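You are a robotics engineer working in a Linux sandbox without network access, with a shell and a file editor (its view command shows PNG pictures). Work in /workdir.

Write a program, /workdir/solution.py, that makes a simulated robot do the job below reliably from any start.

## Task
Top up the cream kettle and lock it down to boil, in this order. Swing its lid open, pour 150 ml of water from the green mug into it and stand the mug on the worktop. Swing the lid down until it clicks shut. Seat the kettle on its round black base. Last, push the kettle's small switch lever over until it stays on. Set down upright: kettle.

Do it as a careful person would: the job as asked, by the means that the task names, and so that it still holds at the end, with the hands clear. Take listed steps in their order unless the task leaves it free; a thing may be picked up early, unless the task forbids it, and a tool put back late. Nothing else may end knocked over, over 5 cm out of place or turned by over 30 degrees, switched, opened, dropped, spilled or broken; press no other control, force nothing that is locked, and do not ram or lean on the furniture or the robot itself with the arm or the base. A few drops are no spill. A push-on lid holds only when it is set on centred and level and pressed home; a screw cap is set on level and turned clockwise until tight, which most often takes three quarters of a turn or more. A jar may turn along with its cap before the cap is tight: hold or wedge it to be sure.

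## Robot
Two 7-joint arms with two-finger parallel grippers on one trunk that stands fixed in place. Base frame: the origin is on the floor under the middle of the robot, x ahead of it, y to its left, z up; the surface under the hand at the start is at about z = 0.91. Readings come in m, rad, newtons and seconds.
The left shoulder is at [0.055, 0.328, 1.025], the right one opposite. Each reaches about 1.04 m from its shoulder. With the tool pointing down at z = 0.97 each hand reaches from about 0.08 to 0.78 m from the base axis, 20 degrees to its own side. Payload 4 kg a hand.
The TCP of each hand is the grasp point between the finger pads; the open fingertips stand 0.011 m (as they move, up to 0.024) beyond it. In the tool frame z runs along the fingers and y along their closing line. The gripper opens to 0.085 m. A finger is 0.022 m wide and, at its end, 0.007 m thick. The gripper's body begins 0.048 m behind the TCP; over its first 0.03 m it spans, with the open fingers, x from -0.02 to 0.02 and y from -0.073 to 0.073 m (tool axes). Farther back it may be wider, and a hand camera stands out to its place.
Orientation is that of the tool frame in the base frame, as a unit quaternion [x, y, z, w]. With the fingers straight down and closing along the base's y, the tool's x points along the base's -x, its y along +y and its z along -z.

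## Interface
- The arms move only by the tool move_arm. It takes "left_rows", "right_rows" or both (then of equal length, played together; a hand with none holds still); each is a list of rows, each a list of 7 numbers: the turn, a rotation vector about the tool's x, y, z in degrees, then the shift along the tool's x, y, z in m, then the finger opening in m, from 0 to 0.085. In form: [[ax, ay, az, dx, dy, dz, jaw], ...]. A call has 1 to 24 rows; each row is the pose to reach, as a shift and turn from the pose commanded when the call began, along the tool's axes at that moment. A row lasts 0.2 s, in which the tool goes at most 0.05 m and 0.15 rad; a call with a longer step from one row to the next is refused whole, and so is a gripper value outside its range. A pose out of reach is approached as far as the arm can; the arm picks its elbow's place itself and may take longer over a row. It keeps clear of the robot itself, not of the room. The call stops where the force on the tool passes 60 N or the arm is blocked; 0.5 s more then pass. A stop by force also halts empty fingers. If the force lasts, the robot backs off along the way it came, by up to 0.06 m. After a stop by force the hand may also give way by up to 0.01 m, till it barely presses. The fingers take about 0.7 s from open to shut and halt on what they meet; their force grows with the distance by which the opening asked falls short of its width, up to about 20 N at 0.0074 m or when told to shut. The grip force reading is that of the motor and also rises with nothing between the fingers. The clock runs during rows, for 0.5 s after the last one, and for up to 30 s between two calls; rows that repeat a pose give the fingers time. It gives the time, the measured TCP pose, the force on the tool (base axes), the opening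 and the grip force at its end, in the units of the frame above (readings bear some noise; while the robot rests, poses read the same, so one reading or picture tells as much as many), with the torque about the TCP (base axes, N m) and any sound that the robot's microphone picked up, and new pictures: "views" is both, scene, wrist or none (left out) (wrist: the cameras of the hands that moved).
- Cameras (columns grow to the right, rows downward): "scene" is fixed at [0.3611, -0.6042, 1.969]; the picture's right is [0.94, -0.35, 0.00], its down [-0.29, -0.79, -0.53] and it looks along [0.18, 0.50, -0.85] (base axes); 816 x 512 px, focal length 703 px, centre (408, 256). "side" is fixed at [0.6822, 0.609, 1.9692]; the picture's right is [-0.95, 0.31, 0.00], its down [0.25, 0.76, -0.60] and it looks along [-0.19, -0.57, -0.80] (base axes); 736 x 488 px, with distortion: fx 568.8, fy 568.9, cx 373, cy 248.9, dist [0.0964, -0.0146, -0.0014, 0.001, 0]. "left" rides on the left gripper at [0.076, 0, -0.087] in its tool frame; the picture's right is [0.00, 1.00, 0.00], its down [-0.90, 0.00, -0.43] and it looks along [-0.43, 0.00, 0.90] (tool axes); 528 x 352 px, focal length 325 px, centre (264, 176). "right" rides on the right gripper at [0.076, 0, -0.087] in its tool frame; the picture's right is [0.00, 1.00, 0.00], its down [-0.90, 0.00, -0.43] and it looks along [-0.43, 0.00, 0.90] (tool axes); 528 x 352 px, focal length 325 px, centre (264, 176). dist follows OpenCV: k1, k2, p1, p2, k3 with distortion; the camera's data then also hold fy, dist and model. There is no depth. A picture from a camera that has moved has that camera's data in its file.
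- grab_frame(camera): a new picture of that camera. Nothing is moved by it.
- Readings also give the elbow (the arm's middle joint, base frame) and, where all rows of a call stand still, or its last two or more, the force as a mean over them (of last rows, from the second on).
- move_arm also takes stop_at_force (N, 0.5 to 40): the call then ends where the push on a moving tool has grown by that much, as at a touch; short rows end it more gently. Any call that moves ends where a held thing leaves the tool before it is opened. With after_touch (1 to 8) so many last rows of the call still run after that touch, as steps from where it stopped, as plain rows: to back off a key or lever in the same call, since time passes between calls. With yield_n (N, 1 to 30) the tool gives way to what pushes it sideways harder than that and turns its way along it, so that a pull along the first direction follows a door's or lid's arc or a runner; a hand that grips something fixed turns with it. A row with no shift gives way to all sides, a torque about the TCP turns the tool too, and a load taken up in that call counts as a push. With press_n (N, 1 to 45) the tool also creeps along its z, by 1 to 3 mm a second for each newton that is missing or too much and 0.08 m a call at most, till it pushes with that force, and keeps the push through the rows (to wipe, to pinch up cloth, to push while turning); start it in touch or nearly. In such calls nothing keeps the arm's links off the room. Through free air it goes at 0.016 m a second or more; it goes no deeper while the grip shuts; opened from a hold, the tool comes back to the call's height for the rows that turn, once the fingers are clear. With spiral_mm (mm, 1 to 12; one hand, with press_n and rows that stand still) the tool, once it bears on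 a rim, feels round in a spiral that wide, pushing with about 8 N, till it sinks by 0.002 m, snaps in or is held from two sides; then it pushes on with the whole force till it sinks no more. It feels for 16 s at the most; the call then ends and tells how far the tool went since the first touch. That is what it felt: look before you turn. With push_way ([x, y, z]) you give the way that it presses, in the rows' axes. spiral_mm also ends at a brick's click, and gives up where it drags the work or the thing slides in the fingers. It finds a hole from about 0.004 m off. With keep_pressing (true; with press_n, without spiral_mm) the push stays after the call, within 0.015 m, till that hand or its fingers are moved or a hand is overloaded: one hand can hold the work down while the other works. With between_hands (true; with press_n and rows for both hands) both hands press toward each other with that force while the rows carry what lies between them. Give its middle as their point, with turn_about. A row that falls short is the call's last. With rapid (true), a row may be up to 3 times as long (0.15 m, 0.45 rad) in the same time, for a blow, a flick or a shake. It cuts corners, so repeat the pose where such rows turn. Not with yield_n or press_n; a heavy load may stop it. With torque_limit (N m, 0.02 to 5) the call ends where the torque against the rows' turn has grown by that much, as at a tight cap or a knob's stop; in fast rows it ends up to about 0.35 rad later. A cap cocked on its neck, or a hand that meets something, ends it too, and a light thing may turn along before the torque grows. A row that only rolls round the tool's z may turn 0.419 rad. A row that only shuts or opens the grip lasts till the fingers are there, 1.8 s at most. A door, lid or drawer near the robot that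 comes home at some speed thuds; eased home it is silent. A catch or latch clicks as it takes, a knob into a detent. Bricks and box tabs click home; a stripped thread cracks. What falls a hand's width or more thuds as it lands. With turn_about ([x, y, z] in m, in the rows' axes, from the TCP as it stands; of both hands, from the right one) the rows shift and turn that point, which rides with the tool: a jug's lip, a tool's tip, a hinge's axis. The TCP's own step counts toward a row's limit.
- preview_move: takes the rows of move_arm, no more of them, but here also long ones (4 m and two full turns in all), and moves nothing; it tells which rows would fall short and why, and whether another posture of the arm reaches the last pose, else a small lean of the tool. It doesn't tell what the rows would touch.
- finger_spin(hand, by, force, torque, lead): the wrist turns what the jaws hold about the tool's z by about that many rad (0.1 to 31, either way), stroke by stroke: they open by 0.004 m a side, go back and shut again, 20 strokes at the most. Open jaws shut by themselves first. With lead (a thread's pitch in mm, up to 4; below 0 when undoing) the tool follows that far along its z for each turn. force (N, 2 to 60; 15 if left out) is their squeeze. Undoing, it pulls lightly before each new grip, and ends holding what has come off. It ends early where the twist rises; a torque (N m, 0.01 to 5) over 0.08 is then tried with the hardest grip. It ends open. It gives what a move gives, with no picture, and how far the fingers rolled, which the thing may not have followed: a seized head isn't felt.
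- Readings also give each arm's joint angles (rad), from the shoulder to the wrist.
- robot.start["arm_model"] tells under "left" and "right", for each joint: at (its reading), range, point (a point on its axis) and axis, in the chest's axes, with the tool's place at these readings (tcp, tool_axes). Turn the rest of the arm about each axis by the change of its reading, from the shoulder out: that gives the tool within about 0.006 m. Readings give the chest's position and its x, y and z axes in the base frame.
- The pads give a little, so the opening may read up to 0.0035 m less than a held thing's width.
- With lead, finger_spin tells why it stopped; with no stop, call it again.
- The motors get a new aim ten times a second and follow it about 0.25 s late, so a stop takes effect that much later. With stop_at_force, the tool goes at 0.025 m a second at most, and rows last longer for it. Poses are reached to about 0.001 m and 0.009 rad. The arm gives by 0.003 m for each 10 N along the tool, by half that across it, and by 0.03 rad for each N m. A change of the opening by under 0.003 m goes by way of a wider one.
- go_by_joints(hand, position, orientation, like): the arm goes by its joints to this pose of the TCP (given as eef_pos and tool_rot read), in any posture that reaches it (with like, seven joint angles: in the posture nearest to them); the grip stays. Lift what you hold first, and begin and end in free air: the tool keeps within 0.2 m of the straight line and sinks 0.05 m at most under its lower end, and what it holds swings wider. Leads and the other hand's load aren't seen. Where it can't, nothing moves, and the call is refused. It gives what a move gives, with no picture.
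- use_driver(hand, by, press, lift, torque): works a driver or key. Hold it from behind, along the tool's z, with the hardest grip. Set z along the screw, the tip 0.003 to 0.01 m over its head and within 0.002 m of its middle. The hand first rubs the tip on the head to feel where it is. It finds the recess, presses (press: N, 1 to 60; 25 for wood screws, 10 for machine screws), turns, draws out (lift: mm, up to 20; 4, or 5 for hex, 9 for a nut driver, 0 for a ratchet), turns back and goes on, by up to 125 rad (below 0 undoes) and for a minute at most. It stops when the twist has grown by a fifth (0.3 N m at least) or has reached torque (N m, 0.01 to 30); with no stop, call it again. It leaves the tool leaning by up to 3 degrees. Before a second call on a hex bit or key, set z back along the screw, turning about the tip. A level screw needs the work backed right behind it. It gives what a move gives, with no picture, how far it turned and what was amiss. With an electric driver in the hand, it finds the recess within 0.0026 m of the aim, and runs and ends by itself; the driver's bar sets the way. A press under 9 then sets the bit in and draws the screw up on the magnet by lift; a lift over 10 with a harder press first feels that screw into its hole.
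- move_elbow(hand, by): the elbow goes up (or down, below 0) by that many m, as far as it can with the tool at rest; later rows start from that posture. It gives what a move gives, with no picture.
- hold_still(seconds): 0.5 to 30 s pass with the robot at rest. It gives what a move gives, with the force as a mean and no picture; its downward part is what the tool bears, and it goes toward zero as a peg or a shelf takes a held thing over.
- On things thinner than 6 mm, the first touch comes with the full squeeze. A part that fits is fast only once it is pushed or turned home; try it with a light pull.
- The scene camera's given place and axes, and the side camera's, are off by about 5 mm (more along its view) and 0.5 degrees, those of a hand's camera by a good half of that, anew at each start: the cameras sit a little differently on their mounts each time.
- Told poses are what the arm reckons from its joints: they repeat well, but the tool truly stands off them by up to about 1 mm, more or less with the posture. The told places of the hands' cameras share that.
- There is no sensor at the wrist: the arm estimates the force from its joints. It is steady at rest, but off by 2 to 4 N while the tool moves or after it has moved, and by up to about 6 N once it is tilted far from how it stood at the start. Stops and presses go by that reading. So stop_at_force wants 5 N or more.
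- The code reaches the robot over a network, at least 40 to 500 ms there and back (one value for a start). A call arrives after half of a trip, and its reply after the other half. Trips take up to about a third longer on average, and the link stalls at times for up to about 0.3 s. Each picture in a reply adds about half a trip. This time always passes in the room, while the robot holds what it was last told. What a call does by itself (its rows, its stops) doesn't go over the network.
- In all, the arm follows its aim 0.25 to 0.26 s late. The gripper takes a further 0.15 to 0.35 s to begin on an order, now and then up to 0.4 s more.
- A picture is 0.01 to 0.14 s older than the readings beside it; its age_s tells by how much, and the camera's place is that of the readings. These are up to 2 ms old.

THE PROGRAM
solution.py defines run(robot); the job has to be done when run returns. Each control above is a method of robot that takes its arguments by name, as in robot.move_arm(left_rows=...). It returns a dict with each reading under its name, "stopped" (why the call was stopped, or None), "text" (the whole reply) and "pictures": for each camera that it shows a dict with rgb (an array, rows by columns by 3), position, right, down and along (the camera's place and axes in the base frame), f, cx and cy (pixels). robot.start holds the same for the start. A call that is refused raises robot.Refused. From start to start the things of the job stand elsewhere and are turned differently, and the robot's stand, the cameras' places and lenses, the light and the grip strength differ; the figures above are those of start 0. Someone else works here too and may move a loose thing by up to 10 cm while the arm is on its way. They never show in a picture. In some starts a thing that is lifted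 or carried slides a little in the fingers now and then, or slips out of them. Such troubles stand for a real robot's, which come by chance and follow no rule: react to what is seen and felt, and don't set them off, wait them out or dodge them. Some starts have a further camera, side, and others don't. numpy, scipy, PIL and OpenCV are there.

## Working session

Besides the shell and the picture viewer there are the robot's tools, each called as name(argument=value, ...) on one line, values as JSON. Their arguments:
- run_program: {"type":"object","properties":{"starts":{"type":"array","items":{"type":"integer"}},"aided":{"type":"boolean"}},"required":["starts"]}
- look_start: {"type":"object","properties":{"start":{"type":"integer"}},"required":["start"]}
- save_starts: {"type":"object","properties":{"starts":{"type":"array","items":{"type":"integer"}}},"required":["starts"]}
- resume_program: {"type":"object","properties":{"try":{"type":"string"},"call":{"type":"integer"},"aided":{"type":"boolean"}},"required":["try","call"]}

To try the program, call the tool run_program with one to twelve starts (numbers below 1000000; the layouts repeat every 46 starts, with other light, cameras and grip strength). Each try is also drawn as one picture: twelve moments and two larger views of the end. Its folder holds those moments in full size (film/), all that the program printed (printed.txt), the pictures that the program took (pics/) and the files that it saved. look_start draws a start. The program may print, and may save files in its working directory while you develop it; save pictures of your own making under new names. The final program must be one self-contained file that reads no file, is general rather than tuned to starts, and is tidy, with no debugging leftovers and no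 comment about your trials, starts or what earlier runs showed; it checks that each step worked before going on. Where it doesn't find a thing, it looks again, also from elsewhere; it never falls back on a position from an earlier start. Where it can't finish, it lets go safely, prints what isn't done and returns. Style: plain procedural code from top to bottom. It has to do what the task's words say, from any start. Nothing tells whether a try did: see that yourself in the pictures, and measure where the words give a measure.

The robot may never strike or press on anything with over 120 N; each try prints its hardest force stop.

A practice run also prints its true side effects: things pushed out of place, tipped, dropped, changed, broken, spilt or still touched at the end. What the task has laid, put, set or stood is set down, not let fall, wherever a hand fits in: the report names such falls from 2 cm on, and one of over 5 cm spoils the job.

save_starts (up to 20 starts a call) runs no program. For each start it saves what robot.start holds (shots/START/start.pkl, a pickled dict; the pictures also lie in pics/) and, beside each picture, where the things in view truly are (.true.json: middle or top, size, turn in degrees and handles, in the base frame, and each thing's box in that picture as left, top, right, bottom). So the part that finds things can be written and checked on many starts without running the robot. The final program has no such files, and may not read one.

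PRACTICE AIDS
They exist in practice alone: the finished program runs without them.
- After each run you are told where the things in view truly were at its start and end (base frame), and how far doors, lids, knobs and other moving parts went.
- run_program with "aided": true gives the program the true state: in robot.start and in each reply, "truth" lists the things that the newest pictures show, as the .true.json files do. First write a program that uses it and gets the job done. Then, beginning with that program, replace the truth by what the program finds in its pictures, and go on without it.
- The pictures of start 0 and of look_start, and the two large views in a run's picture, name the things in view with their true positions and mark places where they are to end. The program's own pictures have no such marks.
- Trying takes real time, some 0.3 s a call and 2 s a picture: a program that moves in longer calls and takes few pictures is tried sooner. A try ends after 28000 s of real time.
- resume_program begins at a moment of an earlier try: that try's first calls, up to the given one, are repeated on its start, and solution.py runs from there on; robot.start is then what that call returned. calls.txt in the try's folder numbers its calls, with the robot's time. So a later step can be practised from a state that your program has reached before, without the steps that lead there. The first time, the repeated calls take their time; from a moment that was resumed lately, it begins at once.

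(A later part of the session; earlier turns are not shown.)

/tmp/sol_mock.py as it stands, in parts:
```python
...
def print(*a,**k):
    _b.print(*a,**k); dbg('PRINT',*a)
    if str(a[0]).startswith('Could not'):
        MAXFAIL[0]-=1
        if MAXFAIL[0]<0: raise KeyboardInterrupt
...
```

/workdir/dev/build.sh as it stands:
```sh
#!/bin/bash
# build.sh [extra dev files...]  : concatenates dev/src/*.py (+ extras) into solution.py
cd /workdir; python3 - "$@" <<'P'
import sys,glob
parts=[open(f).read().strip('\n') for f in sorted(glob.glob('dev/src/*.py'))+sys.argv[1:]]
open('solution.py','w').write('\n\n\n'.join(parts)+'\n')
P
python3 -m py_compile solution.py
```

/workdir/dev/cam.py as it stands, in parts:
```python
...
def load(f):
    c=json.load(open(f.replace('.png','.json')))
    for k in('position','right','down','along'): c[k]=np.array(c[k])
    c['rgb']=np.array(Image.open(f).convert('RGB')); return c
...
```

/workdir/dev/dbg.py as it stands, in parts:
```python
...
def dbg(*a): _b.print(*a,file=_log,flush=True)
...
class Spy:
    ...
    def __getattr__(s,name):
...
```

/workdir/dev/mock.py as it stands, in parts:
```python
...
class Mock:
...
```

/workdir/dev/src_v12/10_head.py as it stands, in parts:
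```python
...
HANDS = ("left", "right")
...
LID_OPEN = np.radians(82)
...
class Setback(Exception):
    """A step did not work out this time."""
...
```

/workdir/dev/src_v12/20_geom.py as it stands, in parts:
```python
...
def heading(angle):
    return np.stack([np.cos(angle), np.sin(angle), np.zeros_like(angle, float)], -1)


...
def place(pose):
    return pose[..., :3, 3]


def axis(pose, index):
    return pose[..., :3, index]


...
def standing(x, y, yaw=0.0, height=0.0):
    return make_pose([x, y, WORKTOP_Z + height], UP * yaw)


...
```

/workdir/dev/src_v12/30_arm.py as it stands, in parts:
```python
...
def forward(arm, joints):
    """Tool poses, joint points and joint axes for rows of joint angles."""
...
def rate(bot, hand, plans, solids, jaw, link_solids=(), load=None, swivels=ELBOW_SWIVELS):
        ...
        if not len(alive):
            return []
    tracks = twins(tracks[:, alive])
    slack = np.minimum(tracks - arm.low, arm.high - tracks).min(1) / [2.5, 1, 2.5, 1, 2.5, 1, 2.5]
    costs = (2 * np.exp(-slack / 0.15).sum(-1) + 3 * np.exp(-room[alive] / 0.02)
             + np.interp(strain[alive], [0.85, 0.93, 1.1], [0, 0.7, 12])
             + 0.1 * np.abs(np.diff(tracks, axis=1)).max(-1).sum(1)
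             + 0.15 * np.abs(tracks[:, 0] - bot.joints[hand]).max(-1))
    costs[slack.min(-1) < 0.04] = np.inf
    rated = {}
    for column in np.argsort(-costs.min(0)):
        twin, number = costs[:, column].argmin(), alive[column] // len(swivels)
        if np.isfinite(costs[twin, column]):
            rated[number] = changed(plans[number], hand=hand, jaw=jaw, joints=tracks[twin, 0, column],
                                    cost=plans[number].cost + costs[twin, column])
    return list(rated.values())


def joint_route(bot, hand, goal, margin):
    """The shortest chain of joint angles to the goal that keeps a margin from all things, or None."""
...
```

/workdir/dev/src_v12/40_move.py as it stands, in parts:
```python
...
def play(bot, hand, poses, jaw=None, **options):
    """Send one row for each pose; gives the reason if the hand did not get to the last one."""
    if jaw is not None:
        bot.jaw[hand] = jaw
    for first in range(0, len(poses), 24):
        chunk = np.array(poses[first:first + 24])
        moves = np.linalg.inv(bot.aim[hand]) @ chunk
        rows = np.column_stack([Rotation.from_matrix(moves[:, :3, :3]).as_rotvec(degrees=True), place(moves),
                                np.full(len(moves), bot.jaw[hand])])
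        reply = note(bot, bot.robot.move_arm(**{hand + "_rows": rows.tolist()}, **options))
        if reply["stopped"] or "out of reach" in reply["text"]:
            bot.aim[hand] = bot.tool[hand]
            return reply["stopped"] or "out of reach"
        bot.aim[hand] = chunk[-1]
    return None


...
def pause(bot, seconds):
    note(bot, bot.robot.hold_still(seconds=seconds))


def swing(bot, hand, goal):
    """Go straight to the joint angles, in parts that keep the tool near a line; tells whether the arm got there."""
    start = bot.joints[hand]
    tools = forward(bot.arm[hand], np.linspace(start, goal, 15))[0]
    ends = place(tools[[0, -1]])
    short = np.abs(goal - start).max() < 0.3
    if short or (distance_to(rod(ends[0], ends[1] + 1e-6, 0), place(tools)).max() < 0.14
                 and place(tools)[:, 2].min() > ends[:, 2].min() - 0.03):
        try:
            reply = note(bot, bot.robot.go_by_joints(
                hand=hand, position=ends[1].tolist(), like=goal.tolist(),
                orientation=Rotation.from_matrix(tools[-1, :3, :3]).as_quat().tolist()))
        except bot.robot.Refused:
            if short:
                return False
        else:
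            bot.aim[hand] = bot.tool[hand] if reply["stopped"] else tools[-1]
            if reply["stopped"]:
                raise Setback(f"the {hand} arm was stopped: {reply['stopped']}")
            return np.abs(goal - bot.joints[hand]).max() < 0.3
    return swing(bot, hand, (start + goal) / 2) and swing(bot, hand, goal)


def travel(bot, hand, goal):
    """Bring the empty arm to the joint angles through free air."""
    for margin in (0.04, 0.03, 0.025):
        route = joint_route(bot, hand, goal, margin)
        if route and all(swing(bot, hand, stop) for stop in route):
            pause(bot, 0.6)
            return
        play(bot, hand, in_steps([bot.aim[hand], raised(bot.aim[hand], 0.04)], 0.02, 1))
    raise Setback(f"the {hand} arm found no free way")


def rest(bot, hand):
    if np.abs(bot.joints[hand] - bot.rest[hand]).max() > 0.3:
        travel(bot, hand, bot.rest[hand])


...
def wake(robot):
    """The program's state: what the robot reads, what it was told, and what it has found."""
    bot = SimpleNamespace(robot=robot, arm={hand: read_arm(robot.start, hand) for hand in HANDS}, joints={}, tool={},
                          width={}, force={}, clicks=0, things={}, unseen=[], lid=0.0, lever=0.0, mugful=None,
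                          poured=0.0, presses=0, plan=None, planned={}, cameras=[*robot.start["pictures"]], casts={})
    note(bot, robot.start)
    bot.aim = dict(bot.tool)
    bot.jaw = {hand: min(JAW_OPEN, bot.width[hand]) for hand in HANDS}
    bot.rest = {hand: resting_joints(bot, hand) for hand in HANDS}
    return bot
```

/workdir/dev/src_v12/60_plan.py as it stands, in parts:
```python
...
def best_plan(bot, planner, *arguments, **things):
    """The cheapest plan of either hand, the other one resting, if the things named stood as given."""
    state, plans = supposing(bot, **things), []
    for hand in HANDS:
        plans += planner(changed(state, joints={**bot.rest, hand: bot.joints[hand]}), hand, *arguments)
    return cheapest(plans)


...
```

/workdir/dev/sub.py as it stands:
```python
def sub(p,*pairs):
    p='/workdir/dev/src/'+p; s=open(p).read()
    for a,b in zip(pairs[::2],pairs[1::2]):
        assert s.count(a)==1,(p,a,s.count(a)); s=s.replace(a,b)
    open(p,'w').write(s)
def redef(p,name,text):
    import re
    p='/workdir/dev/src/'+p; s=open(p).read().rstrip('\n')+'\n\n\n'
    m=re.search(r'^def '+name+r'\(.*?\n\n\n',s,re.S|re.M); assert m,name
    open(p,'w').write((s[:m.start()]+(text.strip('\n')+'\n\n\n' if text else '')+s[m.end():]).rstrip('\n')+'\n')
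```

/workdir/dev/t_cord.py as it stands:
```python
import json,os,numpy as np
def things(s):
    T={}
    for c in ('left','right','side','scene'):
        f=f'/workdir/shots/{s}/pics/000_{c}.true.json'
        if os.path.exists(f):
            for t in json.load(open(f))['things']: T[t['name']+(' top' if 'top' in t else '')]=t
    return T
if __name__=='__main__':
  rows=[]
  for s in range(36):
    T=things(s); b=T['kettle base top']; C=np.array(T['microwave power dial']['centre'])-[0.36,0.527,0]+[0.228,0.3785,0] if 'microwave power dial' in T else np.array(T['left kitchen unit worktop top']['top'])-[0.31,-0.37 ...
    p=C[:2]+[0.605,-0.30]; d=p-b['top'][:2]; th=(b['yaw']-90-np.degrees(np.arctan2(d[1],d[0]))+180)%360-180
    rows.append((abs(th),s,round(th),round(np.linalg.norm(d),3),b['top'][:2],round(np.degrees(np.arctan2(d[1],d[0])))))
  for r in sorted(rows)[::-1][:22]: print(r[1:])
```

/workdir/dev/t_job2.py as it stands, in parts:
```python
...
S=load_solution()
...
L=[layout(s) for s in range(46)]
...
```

run_program(starts=[755190,785937,460707,318464,601469,718127,162551,210232,887535,37156,632706,17040])

```text
start 755190: the program ran to its end; ended at 482 s after 256 calls; force stops 0; side effects: none; picture: runs/058_start755190/film.png
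truly, at the start (base frame, m): kettle lid middle [0.506, -0.327, 1.109], turned to -0.0 degrees (shut 0.0, open 82.0); mug middle [0.377, 0.051, 0.957], turned -153.0 degrees; kettle middle [0.507, -0.299, 1.008], turned 91.0 degrees; left kitchen unit worktop top [0.538, -0.047, 0.91], turned -90.0 degrees; kettle base top [0.739, 0.225, 0.927], turned 158.0 degrees; kettle switch middle [0.603, -0.273, 0.932], turned to -0.0 degrees (shut 0.0, open 14.0); microwave power dial middle [0.36, 0.477, 1.044], turned to 180.0 degrees (shut 0.0, open 180.0); microwave timer dial middle [0.36, 0.477, 0.947], turned to 0.0 degrees (shut 0.0, open 300.0); microwave door middle [0.388, 0.706, 0.991], turned to 0.0 degrees (shut 0.0, open 100.0); kettle base middle [0.739, 0.225, 0.921], turned -22.0 degrees
truly, at the end (base frame, m): kettle lid middle [0.74, 0.223, 1.125], turned to -0.0 degrees (shut 0.0, open 82.0); mug middle [0.545, 0.248, 0.957], turned 41.0 degrees; kettle middle [0.745, 0.195, 1.024], turned -81.0 degrees; left kitchen unit worktop top [0.538, -0.047, 0.91], turned -90.0 degrees; kettle switch middle [0.654, 0.156, 0.939], turned to 14.0 degrees (shut 0.0, open 14.0); microwave power dial middle [0.36, 0.477, 1.044], turned to 180.0 degrees (shut 0.0, open 180.0); microwave timer dial middle [0.36, 0.477, 0.947], turned to 0.0 degrees (shut 0.0, open 300.0); microwave plug middle [0.822, 0.5, 1.22], turned -90.0 degrees; tap spout middle [0.7, -0.72, 1.182], turned to 0.0 degrees (shut 0.0, open 60.0); microwave door middle [0.388, 0.706, 0.991], turned to 0.0 degrees (shut 0.0, open 100.0)
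truly, parts that move: kettle lid turns from 0 (shut) to 82 (open) degrees: -0 at the start, -0 to 82 on the way, -0 at the end; kettle switch turns from 0 (shut) to 14 (open) degrees: -0 at the start, -0 to 14 on the way, 14 at the end; microwave power dial turns from 0 (shut) to 180 (open) degrees: 180 at the start, 180 to 180 on the way, 180 at the end; microwave timer dial turns from 0 (shut) to 300 (open) degrees: 0 at the start, 0 to 0 on the way, 0 at the end; microwave door turns from 0 (shut) to 100 (open) degrees: 0 at the start, 0 to 0 on the way, 0 at the end; tap spout turns from 0 (shut) to 60 (open) degrees: 0 at the start, 0 to 0 on the way, 0 at the end
Done, with 147 ml poured.

start 785937: the program ran to its end; ended at 384 s after 232 calls; force stops 0; side effects: none; picture: runs/058_start785937/film.png
truly, at the start (base frame, m): kettle lid middle [0.562, -0.296, 1.109], turned to -0.0 degrees (shut 0.0, open 82.0); mug middle [0.511, 0.006, 0.957], turned 40.0 degrees; kettle middle [0.575, -0.321, 1.008], turned -62.0 degrees; left kitchen unit worktop top [0.588, -0.047, 0.91], turned -90.0 degrees; kettle base top [0.729, 0.155, 0.927], turned -53.0 degrees; kettle switch middle [0.501, -0.388, 0.932], turned to -0.0 degrees (shut 0.0, open 14.0); microwave power dial middle [0.41, 0.477, 1.044], turned to 180.0 degrees (shut 0.0, open 180.0); microwave timer dial middle [0.41, 0.477, 0.947], turned to 0.0 degrees (shut 0.0, open 300.0); microwave door middle [0.438, 0.706, 0.991], turned to 0.0 degrees (shut 0.0, open 100.0)
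truly, at the end (base frame, m): kettle lid middle [0.732, 0.153, 1.125], turned to -0.0 degrees (shut 0.0, open 82.0); mug middle [0.546, 0.192, 0.957], turned 41.0 degrees; kettle middle [0.737, 0.125, 1.024], turned -80.0 degrees; left kitchen unit worktop top [0.588, -0.047, 0.91], turned -90.0 degrees; kettle switch middle [0.647, 0.085, 0.938], turned to 14.0 degrees (shut 0.0, open 14.0); microwave power dial middle [0.41, 0.477, 1.044], turned to 180.0 degrees (shut 0.0, open 180.0); microwave timer dial middle [0.41, 0.477, 0.947], turned to 0.0 degrees (shut 0.0, open 300.0); microwave door middle [0.438, 0.706, 0.991], turned to 0.0 degrees (shut 0.0, open 100.0)
truly, parts that move: kettle lid turns from 0 (shut) to 82 (open) degrees: -0 at the start, -0 to 82 on the way, -0 at the end; kettle switch turns from 0 (shut) to 14 (open) degrees: -0 at the start, -0 to 14 on the way, 14 at the end; microwave power dial turns from 0 (shut) to 180 (open) degrees: 180 at the start, 180 to 180 on the way, 180 at the end; microwave timer dial turns from 0 (shut) to 300 (open) degrees: 0 at the start, 0 to 0 on the way, 0 at the end; microwave door turns from 0 (shut) to 100 (open) degrees: 0 at the start, 0 to 0 on the way, 0 at the end; tap spout turns from 0 (shut) to 60 (open) degrees: 0 at the start, 0 to 0 on the way, 0 at the end
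Done, with 146 ml poured.

start 460707: the program ran to its end; ended at 517 s after 258 calls; force stops 0; side effects: none; picture: runs/058_start460707/film.png
truly, at the start (base frame, m): kettle lid middle [0.62, -0.17, 1.109], turned to -0.0 degrees (shut 0.0, open 82.0); mug middle [0.557, 0.163, 0.957], turned -64.0 degrees; kettle middle [0.593, -0.161, 1.008], turned 164.0 degrees; left kitchen unit worktop top [0.738, -0.097, 0.91], turned -90.0 degrees; kettle base top [0.764, 0.141, 0.927], turned 19.0 degrees; kettle switch middle [0.596, -0.062, 0.932], turned to -0.0 degrees (shut 0.0, open 14.0); microwave power dial middle [0.56, 0.427, 1.044], turned to 180.0 degrees (shut 0.0, open 180.0); microwave timer dial middle [0.56, 0.427, 0.947], turned to 0.0 degrees (shut 0.0, open 300.0); microwave door middle [0.588, 0.656, 0.991], turned to 0.0 degrees (shut 0.0, open 100.0)
truly, at the end (base frame, m): kettle lid middle [0.767, 0.14, 1.125], turned to -0.0 degrees (shut 0.0, open 82.0); mug middle [0.543, 0.19, 0.957], turned 40.0 degrees; kettle middle [0.771, 0.112, 1.024], turned -81.0 degrees; left kitchen unit worktop top [0.738, -0.097, 0.91], turned -90.0 degrees; kettle switch middle [0.68, 0.074, 0.939], turned to 14.0 degrees (shut 0.0, open 14.0); microwave power dial middle [0.56, 0.427, 1.044], turned to 180.0 degrees (shut 0.0, open 180.0); microwave timer dial middle [0.56, 0.427, 0.947], turned to 0.0 degrees (shut 0.0, open 300.0); microwave door middle [0.588, 0.656, 0.991], turned to 0.0 degrees (shut 0.0, open 100.0)
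truly, parts that move: kettle lid turns from 0 (shut) to 82 (open) degrees: -0 at the start, -0 to 82 on the way, -0 at the end; kettle switch turns from 0 (shut) to 14 (open) degrees: -0 at the start, -0 to 14 on the way, 14 at the end; microwave power dial turns from 0 (shut) to 180 (open) degrees: 180 at the start, 180 to 180 on the way, 180 at the end; microwave timer dial turns from 0 (shut) to 300 (open) degrees: 0 at the start, 0 to 0 on the way, 0 at the end; microwave door turns from 0 (shut) to 100 (open) degrees: 0 at the start, 0 to 0 on the way, 0 at the end
Done, with 149 ml poured.

start 318464: the program ran to its end; ended at 427 s after 255 calls; force stops 0; side effects: none; picture: runs/058_start318464/film.png
truly, at the start (base frame, m): kettle lid middle [0.482, -0.235, 1.109], turned to -0.0 degrees (shut 0.0, open 82.0); mug middle [0.356, 0.195, 0.957], turned -11.0 degrees; kettle middle [0.473, -0.209, 1.008], turned 111.0 degrees; left kitchen unit worktop top [0.588, 0.003, 0.91], turned -90.0 degrees; kettle base top [0.747, 0.201, 0.927], turned -165.0 degrees; kettle switch middle [0.554, -0.151, 0.932], turned to -0.0 degrees (shut 0.0, open 14.0); microwave power dial middle [0.41, 0.527, 1.044], turned to 180.0 degrees (shut 0.0, open 180.0); microwave timer dial middle [0.41, 0.527, 0.947], turned to 0.0 degrees (shut 0.0, open 300.0); microwave door middle [0.438, 0.756, 0.991], turned to 0.0 degrees (shut 0.0, open 100.0); kettle base middle [0.747, 0.201, 0.921], turned 15.0 degrees
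truly, at the end (base frame, m): kettle lid middle [0.75, 0.202, 1.125], turned to -0.0 degrees (shut 0.0, open 82.0); mug middle [0.547, 0.248, 0.957], turned 40.0 degrees; kettle middle [0.754, 0.174, 1.024], turned -80.0 degrees; left kitchen unit worktop top [0.588, 0.003, 0.91], turned -90.0 degrees; kettle switch middle [0.663, 0.135, 0.939], turned to 14.0 degrees (shut 0.0, open 14.0); microwave power dial middle [0.41, 0.527, 1.044], turned to 180.0 degrees (shut 0.0, open 180.0); microwave timer dial middle [0.41, 0.527, 0.947], turned to 0.0 degrees (shut 0.0, open 300.0); tap spout middle [0.75, -0.67, 1.182], turned to 0.0 degrees (shut 0.0, open 60.0)
truly, parts that move: kettle lid turns from 0 (shut) to 82 (open) degrees: -0 at the start, -0 to 82 on the way, -0 at the end; kettle switch turns from 0 (shut) to 14 (open) degrees: -0 at the start, -0 to 14 on the way, 14 at the end; microwave power dial turns from 0 (shut) to 180 (open) degrees: 180 at the start, 180 to 180 on the way, 180 at the end; microwave timer dial turns from 0 (shut) to 300 (open) degrees: 0 at the start, 0 to 0 on the way, 0 at the end; microwave door turns from 0 (shut) to 100 (open) degrees: 0 at the start, 0 to 0 on the way, 0 at the end; tap spout turns from 0 (shut) to 60 (open) degrees: 0 at the start, 0 to 0 on the way, 0 at the end
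Done, with 150 ml poured.

start 601469: the program ran to its end; ended at 672 s after 307 calls; force stops 0; side effects: none; picture: runs/058_start601469/film.png
truly, at the start (base frame, m): kettle lid middle [0.514, -0.31, 1.109], turned to -0.0 degrees (shut 0.0, open 82.0); mug middle [0.515, 0.0, 0.957], turned -105.0 degrees; kettle middle [0.532, -0.288, 1.008], turned 51.0 degrees; left kitchen unit worktop top [0.688, -0.047, 0.91], turned -90.0 degrees; kettle base top [0.864, 0.236, 0.927], turned 40.0 degrees; kettle switch middle [0.622, -0.33, 0.932], turned to -0.0 degrees (shut 0.0, open 14.0); microwave power dial middle [0.51, 0.477, 1.044], turned to 180.0 degrees (shut 0.0, open 180.0); microwave timer dial middle [0.51, 0.477, 0.947], turned to 0.0 degrees (shut 0.0, open 300.0); microwave door middle [0.538, 0.706, 0.991], turned to 0.0 degrees (shut 0.0, open 100.0)
truly, at the end (base frame, m): kettle lid middle [0.867, 0.235, 1.125], turned to -0.0 degrees (shut 0.0, open 82.0); mug middle [0.609, 0.246, 0.957], turned 43.0 degrees; kettle middle [0.87, 0.207, 1.024], turned -81.0 degrees; left kitchen unit worktop top [0.688, -0.047, 0.91], turned -90.0 degrees; kettle switch middle [0.78, 0.169, 0.939], turned to 14.0 degrees (shut 0.0, open 14.0); microwave power dial middle [0.51, 0.477, 1.044], turned to 180.0 degrees (shut 0.0, open 180.0); microwave timer dial middle [0.51, 0.477, 0.947], turned to 0.0 degrees (shut 0.0, open 300.0)
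truly, parts that move: kettle lid turns from 0 (shut) to 82 (open) degrees: -0 at the start, -0 to 82 on the way, -0 at the end; kettle switch turns from 0 (shut) to 14 (open) degrees: -0 at the start, -0 to 14 on the way, 14 at the end; microwave power dial turns from 0 (shut) to 180 (open) degrees: 180 at the start, 180 to 180 on the way, 180 at the end; microwave timer dial turns from 0 (shut) to 300 (open) degrees: 0 at the start, 0 to 0 on the way, 0 at the end; microwave door turns from 0 (shut) to 100 (open) degrees: 0 at the start, 0 to 0 on the way, 0 at the end
Done, with 150 ml poured.

start 718127: the program ran to its end; ended at 371 s after 207 calls; force stops 0; side effects: none; picture: runs/058_start718127/film.png
truly, at the start (base frame, m): kettle lid middle [0.808, -0.215, 1.109], turned to -0.0 degrees (shut 0.0, open 82.0); mug middle [0.41, 0.201, 0.957], turned 57.0 degrees; kettle middle [0.796, -0.24, 1.008], turned -115.0 degrees; left kitchen unit worktop top [0.588, -0.047, 0.91], turned -90.0 degrees; kettle base top [0.691, 0.213, 0.927], turned 99.0 degrees; kettle switch middle [0.698, -0.221, 0.932], turned to -0.0 degrees (shut 0.0, open 14.0); microwave power dial middle [0.41, 0.477, 1.044], turned to 180.0 degrees (shut 0.0, open 180.0); microwave timer dial middle [0.41, 0.477, 0.947], turned to 0.0 degrees (shut 0.0, open 300.0); kettle base middle [0.691, 0.213, 0.921], turned -81.0 degrees; microwave door middle [0.438, 0.706, 0.991], turned to 0.0 degrees (shut 0.0, open 100.0)
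truly, at the end (base frame, m): kettle lid middle [0.695, 0.21, 1.125], turned to -0.0 degrees (shut 0.0, open 82.0); mug middle [0.411, 0.2, 0.957], turned 53.0 degrees; kettle middle [0.709, 0.186, 1.024], turned -60.0 degrees; left kitchen unit worktop top [0.588, -0.047, 0.91], turned -90.0 degrees; kettle switch middle [0.637, 0.118, 0.939], turned to 14.0 degrees (shut 0.0, open 14.0); microwave power dial middle [0.41, 0.477, 1.044], turned to 180.0 degrees (shut 0.0, open 180.0); microwave timer dial middle [0.41, 0.477, 0.947], turned to 0.0 degrees (shut 0.0, open 300.0); microwave door middle [0.438, 0.706, 0.991], turned to 0.0 degrees (shut 0.0, open 100.0)
truly, parts that move: kettle lid turns from 0 (shut) to 82 (open) degrees: -0 at the start, -0 to 82 on the way, -0 at the end; kettle switch turns from 0 (shut) to 14 (open) degrees: -0 at the start, -0 to 14 on the way, 14 at the end; microwave power dial turns from 0 (shut) to 180 (open) degrees: 180 at the start, 180 to 180 on the way, 180 at the end; microwave timer dial turns from 0 (shut) to 300 (open) degrees: 0 at the start, 0 to 0 on the way, 0 at the end; microwave door turns from 0 (shut) to 100 (open) degrees: 0 at the start, 0 to 0 on the way, 0 at the end; tap spout turns from 0 (shut) to 60 (open) degrees: 0 at the start, 0 to 0 on the way, 0 at the end
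Done, with 149 ml poured.

start 162551: the program ran to its end; ended at 618 s after 259 calls; force stops 0; side effects: none; picture: runs/058_start162551/film.png
truly, at the start (base frame, m): kettle lid middle [0.486, -0.177, 1.109], turned to -0.0 degrees (shut 0.0, open 82.0); mug middle [0.574, 0.303, 0.957], turned 132.0 degrees; kettle middle [0.512, -0.188, 1.008], turned -22.0 degrees; left kitchen unit worktop top [0.638, 0.003, 0.91], turned -90.0 degrees; kettle base top [0.799, 0.271, 0.927], turned -162.0 degrees; kettle switch middle [0.498, -0.286, 0.932], turned to -0.0 degrees (shut 0.0, open 14.0); microwave power dial middle [0.46, 0.527, 1.044], turned to 180.0 degrees (shut 0.0, open 180.0); microwave timer dial middle [0.46, 0.527, 0.947], turned to 0.0 degrees (shut 0.0, open 300.0)
truly, at the end (base frame, m): kettle lid middle [0.796, 0.257, 1.13], turned to -0.0 degrees (shut 0.0, open 82.0); mug middle [0.543, 0.196, 0.957], turned 43.0 degrees; kettle middle [0.817, 0.239, 1.029], turned -57.0 degrees; left kitchen unit worktop top [0.638, 0.003, 0.91], turned -90.0 degrees; kettle switch middle [0.755, 0.172, 0.936], turned to 14.0 degrees (shut 0.0, open 14.0); microwave power dial middle [0.46, 0.527, 1.044], turned to 180.0 degrees (shut 0.0, open 180.0); microwave timer dial middle [0.46, 0.527, 0.947], turned to 0.0 degrees (shut 0.0, open 300.0)
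truly, parts that move: kettle lid turns from 0 (shut) to 82 (open) degrees: -0 at the start, -0 to 82 on the way, -0 at the end; kettle switch turns from 0 (shut) to 14 (open) degrees: -0 at the start, -0 to 14 on the way, 14 at the end; microwave power dial turns from 0 (shut) to 180 (open) degrees: 180 at the start, 180 to 180 on the way, 180 at the end; microwave timer dial turns from 0 (shut) to 300 (open) degrees: 0 at the start, 0 to 0 on the way, 0 at the end; tap spout turns from 0 (shut) to 60 (open) degrees: 0 at the start, 0 to 0 on the way, 0 at the end
Done, with 153 ml poured.

start 210232: the program ran to its end; ended at 769 s after 295 calls; force stops 0; side effects: none; picture: runs/058_start210232/film.png
truly, at the start (base frame, m): kettle lid middle [0.529, -0.137, 1.109], turned to -0.0 degrees (shut 0.0, open 82.0); mug middle [0.562, 0.077, 0.957], turned 37.0 degrees; kettle middle [0.534, -0.165, 1.008], turned -79.0 degrees; left kitchen unit worktop top [0.688, -0.047, 0.91], turned -90.0 degrees; kettle base top [0.903, 0.153, 0.927], turned -111.0 degrees; kettle switch middle [0.444, -0.207, 0.932], turned to -0.0 degrees (shut 0.0, open 14.0); microwave power dial middle [0.51, 0.477, 1.044], turned to 180.0 degrees (shut 0.0, open 180.0); microwave timer dial middle [0.51, 0.477, 0.947], turned to 0.0 degrees (shut 0.0, open 300.0); microwave door middle [0.538, 0.706, 0.991], turned to 0.0 degrees (shut 0.0, open 100.0)
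truly, at the end (base frame, m): kettle lid middle [0.54, -0.196, 1.166], turned to 81.9 degrees (shut 0.0, open 82.0); mug middle [0.618, 0.234, 0.957], turned 37.0 degrees; kettle middle [0.535, -0.175, 1.008], turned -78.0 degrees; left kitchen unit worktop top [0.688, -0.047, 0.91], turned -90.0 degrees; kettle base top [0.903, 0.153, 0.927], turned -111.0 degrees; kettle switch middle [0.446, -0.219, 0.932], turned to 0.0 degrees (shut 0.0, open 14.0); microwave power dial middle [0.51, 0.477, 1.044], turned to 180.0 degrees (shut 0.0, open 180.0); microwave timer dial middle [0.51, 0.477, 0.947], turned to 0.0 degrees (shut 0.0, open 300.0)
truly, parts that move: kettle lid turns from 0 (shut) to 82 (open) degrees: -0 at the start, -0 to 82 on the way, 81.9 at the end; kettle switch turns from 0 (shut) to 14 (open) degrees: -0 at the start, -0 to -0 on the way, 0 at the end; microwave power dial turns from 0 (shut) to 180 (open) degrees: 180 at the start, 180 to 180 on the way, 180 at the end; microwave timer dial turns from 0 (shut) to 300 (open) degrees: 0 at the start, 0 to 0 on the way, 0 at the end; microwave door turns from 0 (shut) to 100 (open) degrees: 0 at the start, 0 to 0 on the way, 0 at the end
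Could not shut the lid: the right arm found no free way
Could not shut the lid: the right arm found no free way
Could not shut the lid: the right arm found no free way
Could not shut the lid: the right arm found no free way
Could not shut the lid: the right arm found no free way
Could not shut the lid: the right arm found no free way
Could not shut the lid: the right arm found no free way
Could not shut the lid: the right arm found no free way
Not done: shut the lid, seat the kettle, switch it on

start 887535: the program ran to its end; ended at 447 s after 281 calls; force stops 0; side effects: none; picture: runs/058_start887535/film.png
truly, at the start (base frame, m): kettle lid middle [0.519, -0.358, 1.109], turned to -0.0 degrees (shut 0.0, open 82.0); mug middle [0.356, -0.059, 0.957], turned -71.0 degrees; kettle middle [0.519, -0.33, 1.008], turned 91.0 degrees; left kitchen unit worktop top [0.538, -0.047, 0.91], turned -90.0 degrees; kettle base top [0.681, 0.252, 0.927], turned -4.0 degrees; kettle switch middle [0.615, -0.304, 0.932], turned to -0.0 degrees (shut 0.0, open 14.0); microwave power dial middle [0.36, 0.477, 1.044], turned to 180.0 degrees (shut 0.0, open 180.0); microwave timer dial middle [0.36, 0.477, 0.947], turned to 0.0 degrees (shut 0.0, open 300.0); kettle base middle [0.681, 0.252, 0.921], turned 176.0 degrees; microwave door middle [0.388, 0.706, 0.991], turned to 0.0 degrees (shut 0.0, open 100.0)
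truly, at the end (base frame, m): kettle lid middle [0.684, 0.248, 1.125], turned to -0.0 degrees (shut 0.0, open 82.0); mug middle [0.411, 0.165, 0.957], turned -65.0 degrees; kettle middle [0.697, 0.223, 1.024], turned -61.0 degrees; left kitchen unit worktop top [0.538, -0.047, 0.91], turned -90.0 degrees; kettle switch middle [0.626, 0.156, 0.939], turned to 14.0 degrees (shut 0.0, open 14.0); microwave power dial middle [0.36, 0.477, 1.044], turned to 180.0 degrees (shut 0.0, open 180.0); microwave timer dial middle [0.36, 0.477, 0.947], turned to 0.0 degrees (shut 0.0, open 300.0); microwave plug middle [0.822, 0.5, 1.22], turned -90.0 degrees; tap spout middle [0.7, -0.72, 1.182], turned to 0.0 degrees (shut 0.0, open 60.0); microwave door middle [0.388, 0.706, 0.991], turned to 0.0 degrees (shut 0.0, open 100.0)
truly, parts that move: kettle lid turns from 0 (shut) to 82 (open) degrees: -0 at the start, -0 to 82 on the way, -0 at the end; kettle switch turns from 0 (shut) to 14 (open) degrees: -0 at the start, -0 to 14 on the way, 14 at the end; microwave power dial turns from 0 (shut) to 180 (open) degrees: 180 at the start, 180 to 180 on the way, 180 at the end; microwave timer dial turns from 0 (shut) to 300 (open) degrees: 0 at the start, 0 to 0 on the way, 0 at the end; microwave door turns from 0 (shut) to 100 (open) degrees: 0 at the start, 0 to 0 on the way, 0 at the end; tap spout turns from 0 (shut) to 60 (open) degrees: 0 at the start, 0 to 0 on the way, 0 at the end
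Done, with 148 ml poured.

start 37156: the program ran to its end; ended at 426 s after 232 calls; force stops 0; side effects: none; picture: runs/058_start37156/film.png
truly, at the start (base frame, m): kettle lid middle [0.486, -0.309, 1.109], turned to -0.0 degrees (shut 0.0, open 82.0); mug middle [0.426, 0.196, 0.957], turned 18.0 degrees; kettle middle [0.493, -0.336, 1.008], turned -76.0 degrees; left kitchen unit worktop top [0.638, -0.097, 0.91], turned -90.0 degrees; kettle base top [0.751, 0.093, 0.927], turned 151.0 degrees; kettle switch middle [0.405, -0.384, 0.932], turned to -0.0 degrees (shut 0.0, open 14.0); microwave power dial middle [0.46, 0.427, 1.044], turned to 180.0 degrees (shut 0.0, open 180.0); microwave timer dial middle [0.46, 0.427, 0.947], turned to 0.0 degrees (shut 0.0, open 300.0); microwave door middle [0.488, 0.656, 0.991], turned to 0.0 degrees (shut 0.0, open 100.0)
truly, at the end (base frame, m): kettle lid middle [0.751, 0.093, 1.125], turned to -0.0 degrees (shut 0.0, open 82.0); mug middle [0.544, 0.191, 0.957], turned 42.0 degrees; kettle middle [0.746, 0.066, 1.024], turned -100.0 degrees; left kitchen unit worktop top [0.638, -0.097, 0.91], turned -90.0 degrees; kettle switch middle [0.647, 0.06, 0.939], turned to 14.0 degrees (shut 0.0, open 14.0); microwave power dial middle [0.46, 0.427, 1.044], turned to 180.0 degrees (shut 0.0, open 180.0); microwave timer dial middle [0.46, 0.427, 0.947], turned to 0.0 degrees (shut 0.0, open 300.0); microwave door middle [0.488, 0.656, 0.991], turned to 0.0 degrees (shut 0.0, open 100.0)
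truly, parts that move: kettle lid turns from 0 (shut) to 82 (open) degrees: -0 at the start, -0 to 82 on the way, -0 at the end; kettle switch turns from 0 (shut) to 14 (open) degrees: -0 at the start, -0 to 14 on the way, 14 at the end; microwave power dial turns from 0 (shut) to 180 (open) degrees: 180 at the start, 180 to 180 on the way, 180 at the end; microwave timer dial turns from 0 (shut) to 300 (open) degrees: 0 at the start, 0 to 0 on the way, 0 at the end; microwave door turns from 0 (shut) to 100 (open) degrees: 0 at the start, 0 to 0 on the way, 0 at the end; tap spout turns from 0 (shut) to 60 (open) degrees: 0 at the start, 0 to 0 on the way, 0 at the end
Done, with 149 ml poured.

start 632706: the program ran to its end; ended at 475 s after 256 calls; force stops 0; side effects: none; picture: runs/058_start632706/film.png
truly, at the start (base frame, m): kettle lid middle [0.786, -0.354, 1.109], turned to -0.0 degrees (shut 0.0, open 82.0); mug middle [0.423, 0.022, 0.957], turned 4.0 degrees; kettle middle [0.772, -0.33, 1.008], turned 120.0 degrees; left kitchen unit worktop top [0.638, -0.047, 0.91], turned -90.0 degrees; kettle base top [0.694, 0.108, 0.927], turned 127.0 degrees; kettle switch middle [0.844, -0.261, 0.932], turned to -0.0 degrees (shut 0.0, open 14.0); microwave power dial middle [0.46, 0.477, 1.044], turned to 180.0 degrees (shut 0.0, open 180.0); microwave timer dial middle [0.46, 0.477, 0.947], turned to 0.0 degrees (shut 0.0, open 300.0); microwave door middle [0.488, 0.706, 0.991], turned to 0.0 degrees (shut 0.0, open 100.0); kettle base middle [0.694, 0.108, 0.921], turned -53.0 degrees
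truly, at the end (base frame, m): kettle lid middle [0.697, 0.105, 1.125], turned to -0.0 degrees (shut 0.0, open 82.0); mug middle [0.55, 0.19, 0.957], turned 41.0 degrees; kettle middle [0.701, 0.078, 1.024], turned -81.0 degrees; left kitchen unit worktop top [0.638, -0.047, 0.91], turned -90.0 degrees; kettle switch middle [0.61, 0.04, 0.939], turned to 14.0 degrees (shut 0.0, open 14.0); microwave power dial middle [0.46, 0.477, 1.044], turned to 180.0 degrees (shut 0.0, open 180.0); microwave timer dial middle [0.46, 0.477, 0.947], turned to 0.0 degrees (shut 0.0, open 300.0); microwave door middle [0.488, 0.706, 0.991], turned to 0.0 degrees (shut 0.0, open 100.0)
truly, parts that move: kettle lid turns from 0 (shut) to 82 (open) degrees: -0 at the start, -0 to 82 on the way, -0 at the end; kettle switch turns from 0 (shut) to 14 (open) degrees: -0 at the start, -0 to 14 on the way, 14 at the end; microwave power dial turns from 0 (shut) to 180 (open) degrees: 180 at the start, 180 to 180 on the way, 180 at the end; microwave timer dial turns from 0 (shut) to 300 (open) degrees: 0 at the start, 0 to 0 on the way, 0 at the end; microwave door turns from 0 (shut) to 100 (open) degrees: 0 at the start, 0 to 0 on the way, 0 at the end
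Done, with 150 ml poured.

start 17040: the program ran to its end; ended at 388 s after 235 calls; force stops 0; side effects: none; picture: runs/058_start17040/film.png
truly, at the start (base frame, m): kettle lid middle [0.698, -0.222, 1.109], turned to -0.0 degrees (shut 0.0, open 82.0); mug middle [0.363, 0.313, 0.957], turned 11.0 degrees; kettle middle [0.672, -0.21, 1.008], turned 156.0 degrees; left kitchen unit worktop top [0.588, 0.003, 0.91], turned -90.0 degrees; kettle base top [0.538, 0.054, 0.927], turned 68.0 degrees; kettle switch middle [0.69, -0.112, 0.932], turned to -0.0 degrees (shut 0.0, open 14.0); microwave timer dial middle [0.41, 0.527, 0.947], turned to 0.0 degrees (shut 0.0, open 300.0); kettle base middle [0.538, 0.054, 0.921], turned -112.0 degrees; microwave door middle [0.438, 0.756, 0.991], turned to 0.0 degrees (shut 0.0, open 100.0)
truly, at the end (base frame, m): kettle lid middle [0.54, 0.05, 1.125], turned to -0.0 degrees (shut 0.0, open 82.0); mug middle [0.536, 0.251, 0.957], turned 63.0 degrees; kettle middle [0.544, 0.022, 1.024], turned -80.0 degrees; kettle switch middle [0.454, -0.017, 0.939], turned to 14.0 degrees (shut 0.0, open 14.0); microwave power dial middle [0.41, 0.527, 1.044], turned to 180.0 degrees (shut 0.0, open 180.0); microwave timer dial middle [0.41, 0.527, 0.947], turned to 0.0 degrees (shut 0.0, open 300.0); tap spout middle [0.75, -0.67, 1.182], turned to 0.0 degrees (shut 0.0, open 60.0)
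truly, parts that move: kettle lid turns from 0 (shut) to 82 (open) degrees: -0 at the start, -0 to 82 on the way, -0 at the end; kettle switch turns from 0 (shut) to 14 (open) degrees: -0 at the start, -0 to 14 on the way, 14 at the end; microwave timer dial turns from 0 (shut) to 300 (open) degrees: 0 at the start, 0 to 0 on the way, 0 at the end; microwave door turns from 0 (shut) to 100 (open) degrees: 0 at the start, 0 to 0 on the way, 0 at the end; tap spout turns from 0 (shut) to 60 (open) degrees: 0 at the start, 0 to 0 on the way, 0 at the end; microwave power dial turns from 0 (shut) to 180 (open) degrees: 180 at the start, 180 to 180 on the way, 180 at the end
Done, with 148 ml poured.
```

View /workdir/runs/058_start210232/film.png

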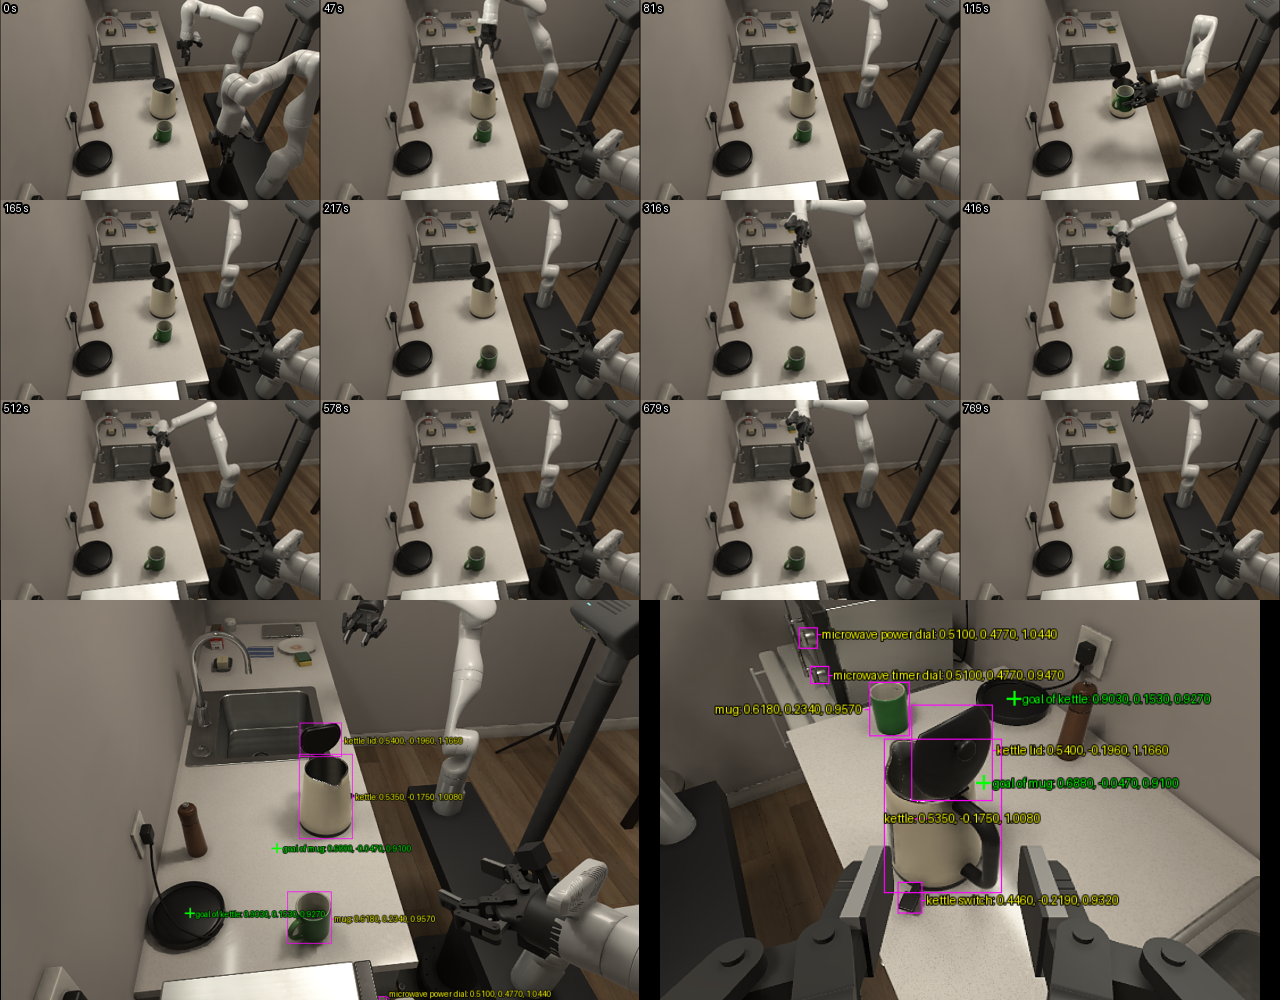

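```bash
cd /workdir; awk '$1>55 && $1<215 && $4!="grab_frame"' runs/058_start210232/calls.txt | sed 's/ s / /; s/go_by_joints/GO/; s/move_arm/mv/; s/hold_still/h/' | cut -c1-200 | tr '\n' ';'; echo; python3 - <<'E'
import glob,json,numpy as np,os
for f in sorted(glob.glob('/workdir/runs/058_start210232/pics/*.json')):
    b=os.path.basename(f)
    if int(b[:3])>80 and int(b[:3])<230 and ('left' in b or 'right' in b):
        c=json.load(open(f)); a=np.array(c['along']); d=np.array(c['down']); x=-0.4306*a-0.9025*d; z=0.9025*a-0.4306*d
        print(b[:5],(c['position']-0.076*x+0.087*z).round(3),z.round(2),x.round(2))
E
```

```text
61 119.5 mv;62 121.5 h;68 123.3 mv;69 126.3 mv;70 131.8 mv;71 133.9 mv;72 136.0 h;74 140.2 mv;75 144.8 mv;77 146.5 mv;78 148.7 mv;79 150.1 mv;80 152.4 mv;81 156.8 GO;82 164.2 GO;83 165.3 h;88 178.4 mv;89 184.6 GO;90 185.8 h;95 191.1 mv;100 195.7 mv;101 197.4 mv;103 198.9 mv;105 202.8 mv;106 203.9 mv;108 205.4 mv;109 207.5 mv;110 208.6 mv;111 211.2 mv;112 215.7 GO;113 216.9 h;118 228.9 mv;119 233.1 GO;120 234.3 h;125 239.6 mv;130 244.2 mv;131 245.8 mv;133 247.3 mv;135 249.4 mv;136 250.6 mv;138 252.1 mv;139 253.8 mv;140 255.8 mv;141 258.4 mv;142 261.0 GO;143 263.8 GO;144 265.0 h;149 278.1 mv;150 283.9 GO;151 291.0 GO;152 292.2 mv;153 296.3 GO;154 300.1 GO;155 306.9 GO;156 308.1 mv;157 312.2 GO;158 315.9 GO;159 322.8 GO;160 324.0 mv;161 326.5 GO;162 327.6 h;167 340.4 mv;168 343.8 GO;169 346.9 GO;170 354.0 GO;171 355.2 mv;172 359.4 GO;173 363.1 GO;174 369.9 GO;175 371.1 mv;176 375.2 GO;177 378.9 GO;178 386.0 GO;179 387.2 mv;180 389.7 GO;181 390.9 h;186 402.8 mv;187 406.1 GO;188 409.3 GO;189 416.4 GO;190 417.6 mv;191 421.7 GO;192 425.4 GO;193 432.3 GO;194 433.4 mv;195 437.6 GO;196 441.3 GO;197 448.2 GO;198 449.3 mv;199 451.9 GO;200 453.0 h;205 466.6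 mv;206 469.9 GO;207 473.0 GO;208 480.2 GO;209 481.3 mv;210 485.5 GO;211 489.2 GO;212 496.0 GO;213 497.2 mv;214 501.4 GO;
088_r [ 0.52  -0.121  1.198] [ 0.67 -0.63 -0.38] [ 0.27 -0.26  0.93]
092_r [0.547 0.062 0.992] [ 0.92 -0.12 -0.37] [ 0.37 -0.05  0.93]
104_r [ 0.406 -0.441  1.342] [ 0.46  0.8  -0.38] [0.2  0.33 0.92]
105_l [0.407 0.44  1.341] [ 0.46 -0.8  -0.39] [ 0.2  -0.33  0.92]
112_r [ 0.406 -0.441  1.342] [ 0.46  0.8  -0.38] [0.2  0.33 0.92]
113_l [0.507 0.067 1.135] [ 0.42 -0.06 -0.9 ] [ 0.89 -0.13  0.43]
117_r [ 0.406 -0.441  1.342] [ 0.46  0.8  -0.38] [0.2  0.33 0.92]
118_l [0.518 0.068 1.047] [ 0.42 -0.06 -0.9 ] [ 0.89 -0.13  0.43]
122_l [0.548 0.065 0.983] [ 0.42 -0.06 -0.9 ] [ 0.9  -0.13  0.43]
124_l [0.548 0.065 0.998] [ 0.42 -0.06 -0.91] [ 0.9  -0.13  0.43]
128_l [0.547 0.223 1.004] [ 0.43 -0.06 -0.9 ] [ 0.89 -0.13  0.43]
137_r [ 0.406 -0.441  1.342] [ 0.46  0.8  -0.38] [0.2  0.33 0.92]
138_l [0.407 0.44  1.341] [ 0.46 -0.8  -0.38] [ 0.19 -0.33  0.93]
145_r [0.507 0.169 1.121] [ 0.41  0.5  -0.76] [0.49 0.59 0.65]
146_l [0.407 0.44  1.341] [ 0.46 -0.8  -0.38] [ 0.19 -0.33  0.93]
150_r [0.52  0.182 1.037] [ 0.4   0.5  -0.77] [0.49 0.59 0.64]
151_l [0.407 0.44  1.341] [ 0.46 -0.8  -0.38] [ 0.19 -0.33  0.93]
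155_r [0.549 0.218 0.984] [ 0.41  0.5  -0.77] [0.49 0.59 0.64]
157_r [0.549 0.218 1.   ] [ 0.41  0.5  -0.77] [0.49 0.59 0.64]
160_r [0.605 0.219 1.004] [ 0.41  0.48 -0.77] [0.48 0.6  0.64]
170_r [ 0.407 -0.441  1.342] [ 0.47  0.8  -0.38] [0.19 0.33 0.92]
171_l [0.407 0.44  1.341] [ 0.46 -0.8  -0.38] [ 0.19 -0.33  0.93]
191_r [ 0.406 -0.441  1.342] [ 0.46  0.8  -0.38] [0.19 0.33 0.92]
192_l [0.407 0.44  1.341] [ 0.46 -0.8  -0.38] [ 0.19 -0.33  0.93]
213_r [ 0.406 -0.441  1.342] [ 0.46  0.8  -0.38] [0.19 0.33 0.93]
214_l [0.407 0.44  1.341] [ 0.46 -0.8  -0.38] [ 0.19 -0.33  0.93]
```

```bash
cd /workdir/dev; export OMP_NUM_THREADS=1; cat > t_nw.py <<'E'
from t_job2 import *
np.set_printoptions(precision=2,suppress=True,linewidth=160)
m=Mock(S,12); bot=S.wake(m); bot.joints=dict(bot.rest); print('rest',bot.rest['right'],'lim',bot.arm['right'].low,bot.arm['right'].high)
for dy in (0,0.003,-0.003):
    T=dict(L[12][0]); y=np.radians(-78); T['kettle']=S.standing(*(np.array([0.535+dy,-0.175+dy,0])-0.0315*S.heading(y))[:2],y); T['mug']=S.standing(0.603,0.222,0.65)
    bot.things=T; bot.lid=S.LID_OPEN; bot.jaw['right']=0.045
    p=S.best_plan(bot,S.plan_lid,bot.lid,-S.LID_OVERRUN); print(p.hand,p.cost,p.joints,S.place(p.path[0]),S.axis(p.path[0],2),S.axis(p.path[0],0))
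    for q in S.joint_route(bot,p.hand,p.joints,0.04): print('  via',q,S.place(S.forward(bot.arm[p.hand],q)[0][0]))
E
python3 t_nw.py; grep -h " dq " ../runs/0[34]*/log.txt ../runs/05*/log.txt | awk '{for(i=1;i<=NF;i++) if($i=="dq"){n++; if($(i+1)>0.2) print}} END{print n}' | sed 's/F \[.*dq/dq/' | cut -c1-170 | tail -30
```

```text
rest [ 1.25 -0.7   1.39  1.28 -0.42  1.57  1.2 ] lim [-3.05 -2.2  -3.05  0.25 -3.05 -2.04 -3.05] [3.05 2.2  3.05 2.53 3.05 2.04 3.05]
right 0.9656901988515488 [-1.11  0.77 -0.9   1.52 -1.05  1.52  0.95] [ 0.53 -0.31  1.24] [0.18 0.98 0.09] [ 0.84 -0.2   0.51]
  via [-0.61  0.43 -0.46  1.09 -0.97  1.74  0.63] [ 0.52 -0.21  1.31]
  via [-1.11  0.77 -0.9   1.52 -1.05  1.52  0.95] [ 0.53 -0.31  1.24]
right 0.9655219104139786 [-1.1   0.77 -0.9   1.52 -1.06  1.52  0.95] [ 0.53 -0.31  1.24] [0.18 0.98 0.09] [ 0.84 -0.2   0.51]
  via [-0.61  0.43 -0.46  1.09 -0.97  1.74  0.63] [ 0.52 -0.21  1.31]
  via [-1.1   0.77 -0.9   1.52 -1.06  1.52  0.95] [ 0.53 -0.31  1.24]
right 0.9674980870756663 [-1.12  0.77 -0.9   1.53 -1.05  1.53  0.95] [ 0.52 -0.31  1.24] [0.18 0.98 0.09] [ 0.84 -0.2   0.51]
  via [-0.62  0.43 -0.46  1.1  -0.97  1.75  0.63] [ 0.52 -0.21  1.31]
  via [-1.12  0.77 -0.9   1.53 -1.05  1.53  0.95] [ 0.52 -0.31  1.24]
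  #105 208.3 (646) go swing<swing l [0.4849, 0.1881, 1.1207] dq 0.25 q [0.48, 0.0, -0.21, 1.86, 0.69, 0.94, -1.25]
  #205 435.8 (1243) go swing<begin l [0.4652, -0.208, 1.2195] dq 0.64 q [1.5, 1.11, 0.56, 0.48, 1.08, 1.71, 0.05]
  #229 487.8 (1374) go swing<begin l [0.4675, -0.2062, 1.2196] dq 0.65 q [1.48, 1.12, 0.55, 0.46, 1.09, 1.72, 0.05]
  #253 540.0 (1504) go swing<begin l [0.4687, -0.2023, 1.2202] dq 0.64 q [1.49, 1.11, 0.56, 0.48, 1.08, 1.72, 0.04]
  #277 592.1 (1628) go swing<begin l [0.4709, -0.2001, 1.2202] dq 0.64 q [1.48, 1.11, 0.56, 0.46, 1.08, 1.73, 0.06]
  #175 313.8 (1059) go swing<rest l [0.3539, 0.2678, 1.1904] dq 0.27 q [-0.57, 0.0, -1.18, 1.49, 0.43, 1.73, 0.89]
1854
```

```bash
cd /workdir/dev; PYTHONPATH=. python3 - <<'E'
from sub import *
import glob,os
def where(t): return [os.path.basename(f) for f in glob.glob('src/*.py') if t in open(f).read()][0]
def rep(a,b): sub(where(a),a,b)
rep('''    costs[slack.min(-1) < 0.04] = np.inf
''','''    costs[slack.min(-1) < 0.04] = np.inf
    for posture in bot.missed[hand]:
        costs[np.abs(tracks[:, 0] - posture).max(-1) < 0.8] += 5
''')
rep('''    """Bring the empty arm to the joint angles through free air."""''','''    """Bring the empty arm to the joint angles through free air; if it misses them, later plans avoid them."""''')
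rep('''    raise Setback(f"the {hand} arm found no free way")''','''    bot.missed[hand].append(goal)
    raise Setback(f"the {hand} arm found no free way")''')
rep('''    bot.rest = {hand: resting''','''    bot.missed = {hand: [] for hand in HANDS}
    bot.rest = {hand: resting''')
E
cat > /tmp/r2.py <<'E'
_wake=wake
class Spy2(Spy):
    def go_by_joints(s,**k):
        dbg('    like',np.round(k['like'],2).tolist()); return Spy.__getattr__(s,'go_by_joints')(**k)
def wake(robot):
    bot=_wake(Spy2(robot)); bot.cameras=['scene','right','left','side']; bot.lid=LID_OPEN; bot.mugful=200; bot.poured=150
    return bot
_steps=steps_left
def steps_left(bot): return {k:v for k,v in _steps(bot).items() if 'lid' in k}
TRIES=4
E
./build.sh dev/dbg.py /tmp/r2.py
```

```text
(no output)
```

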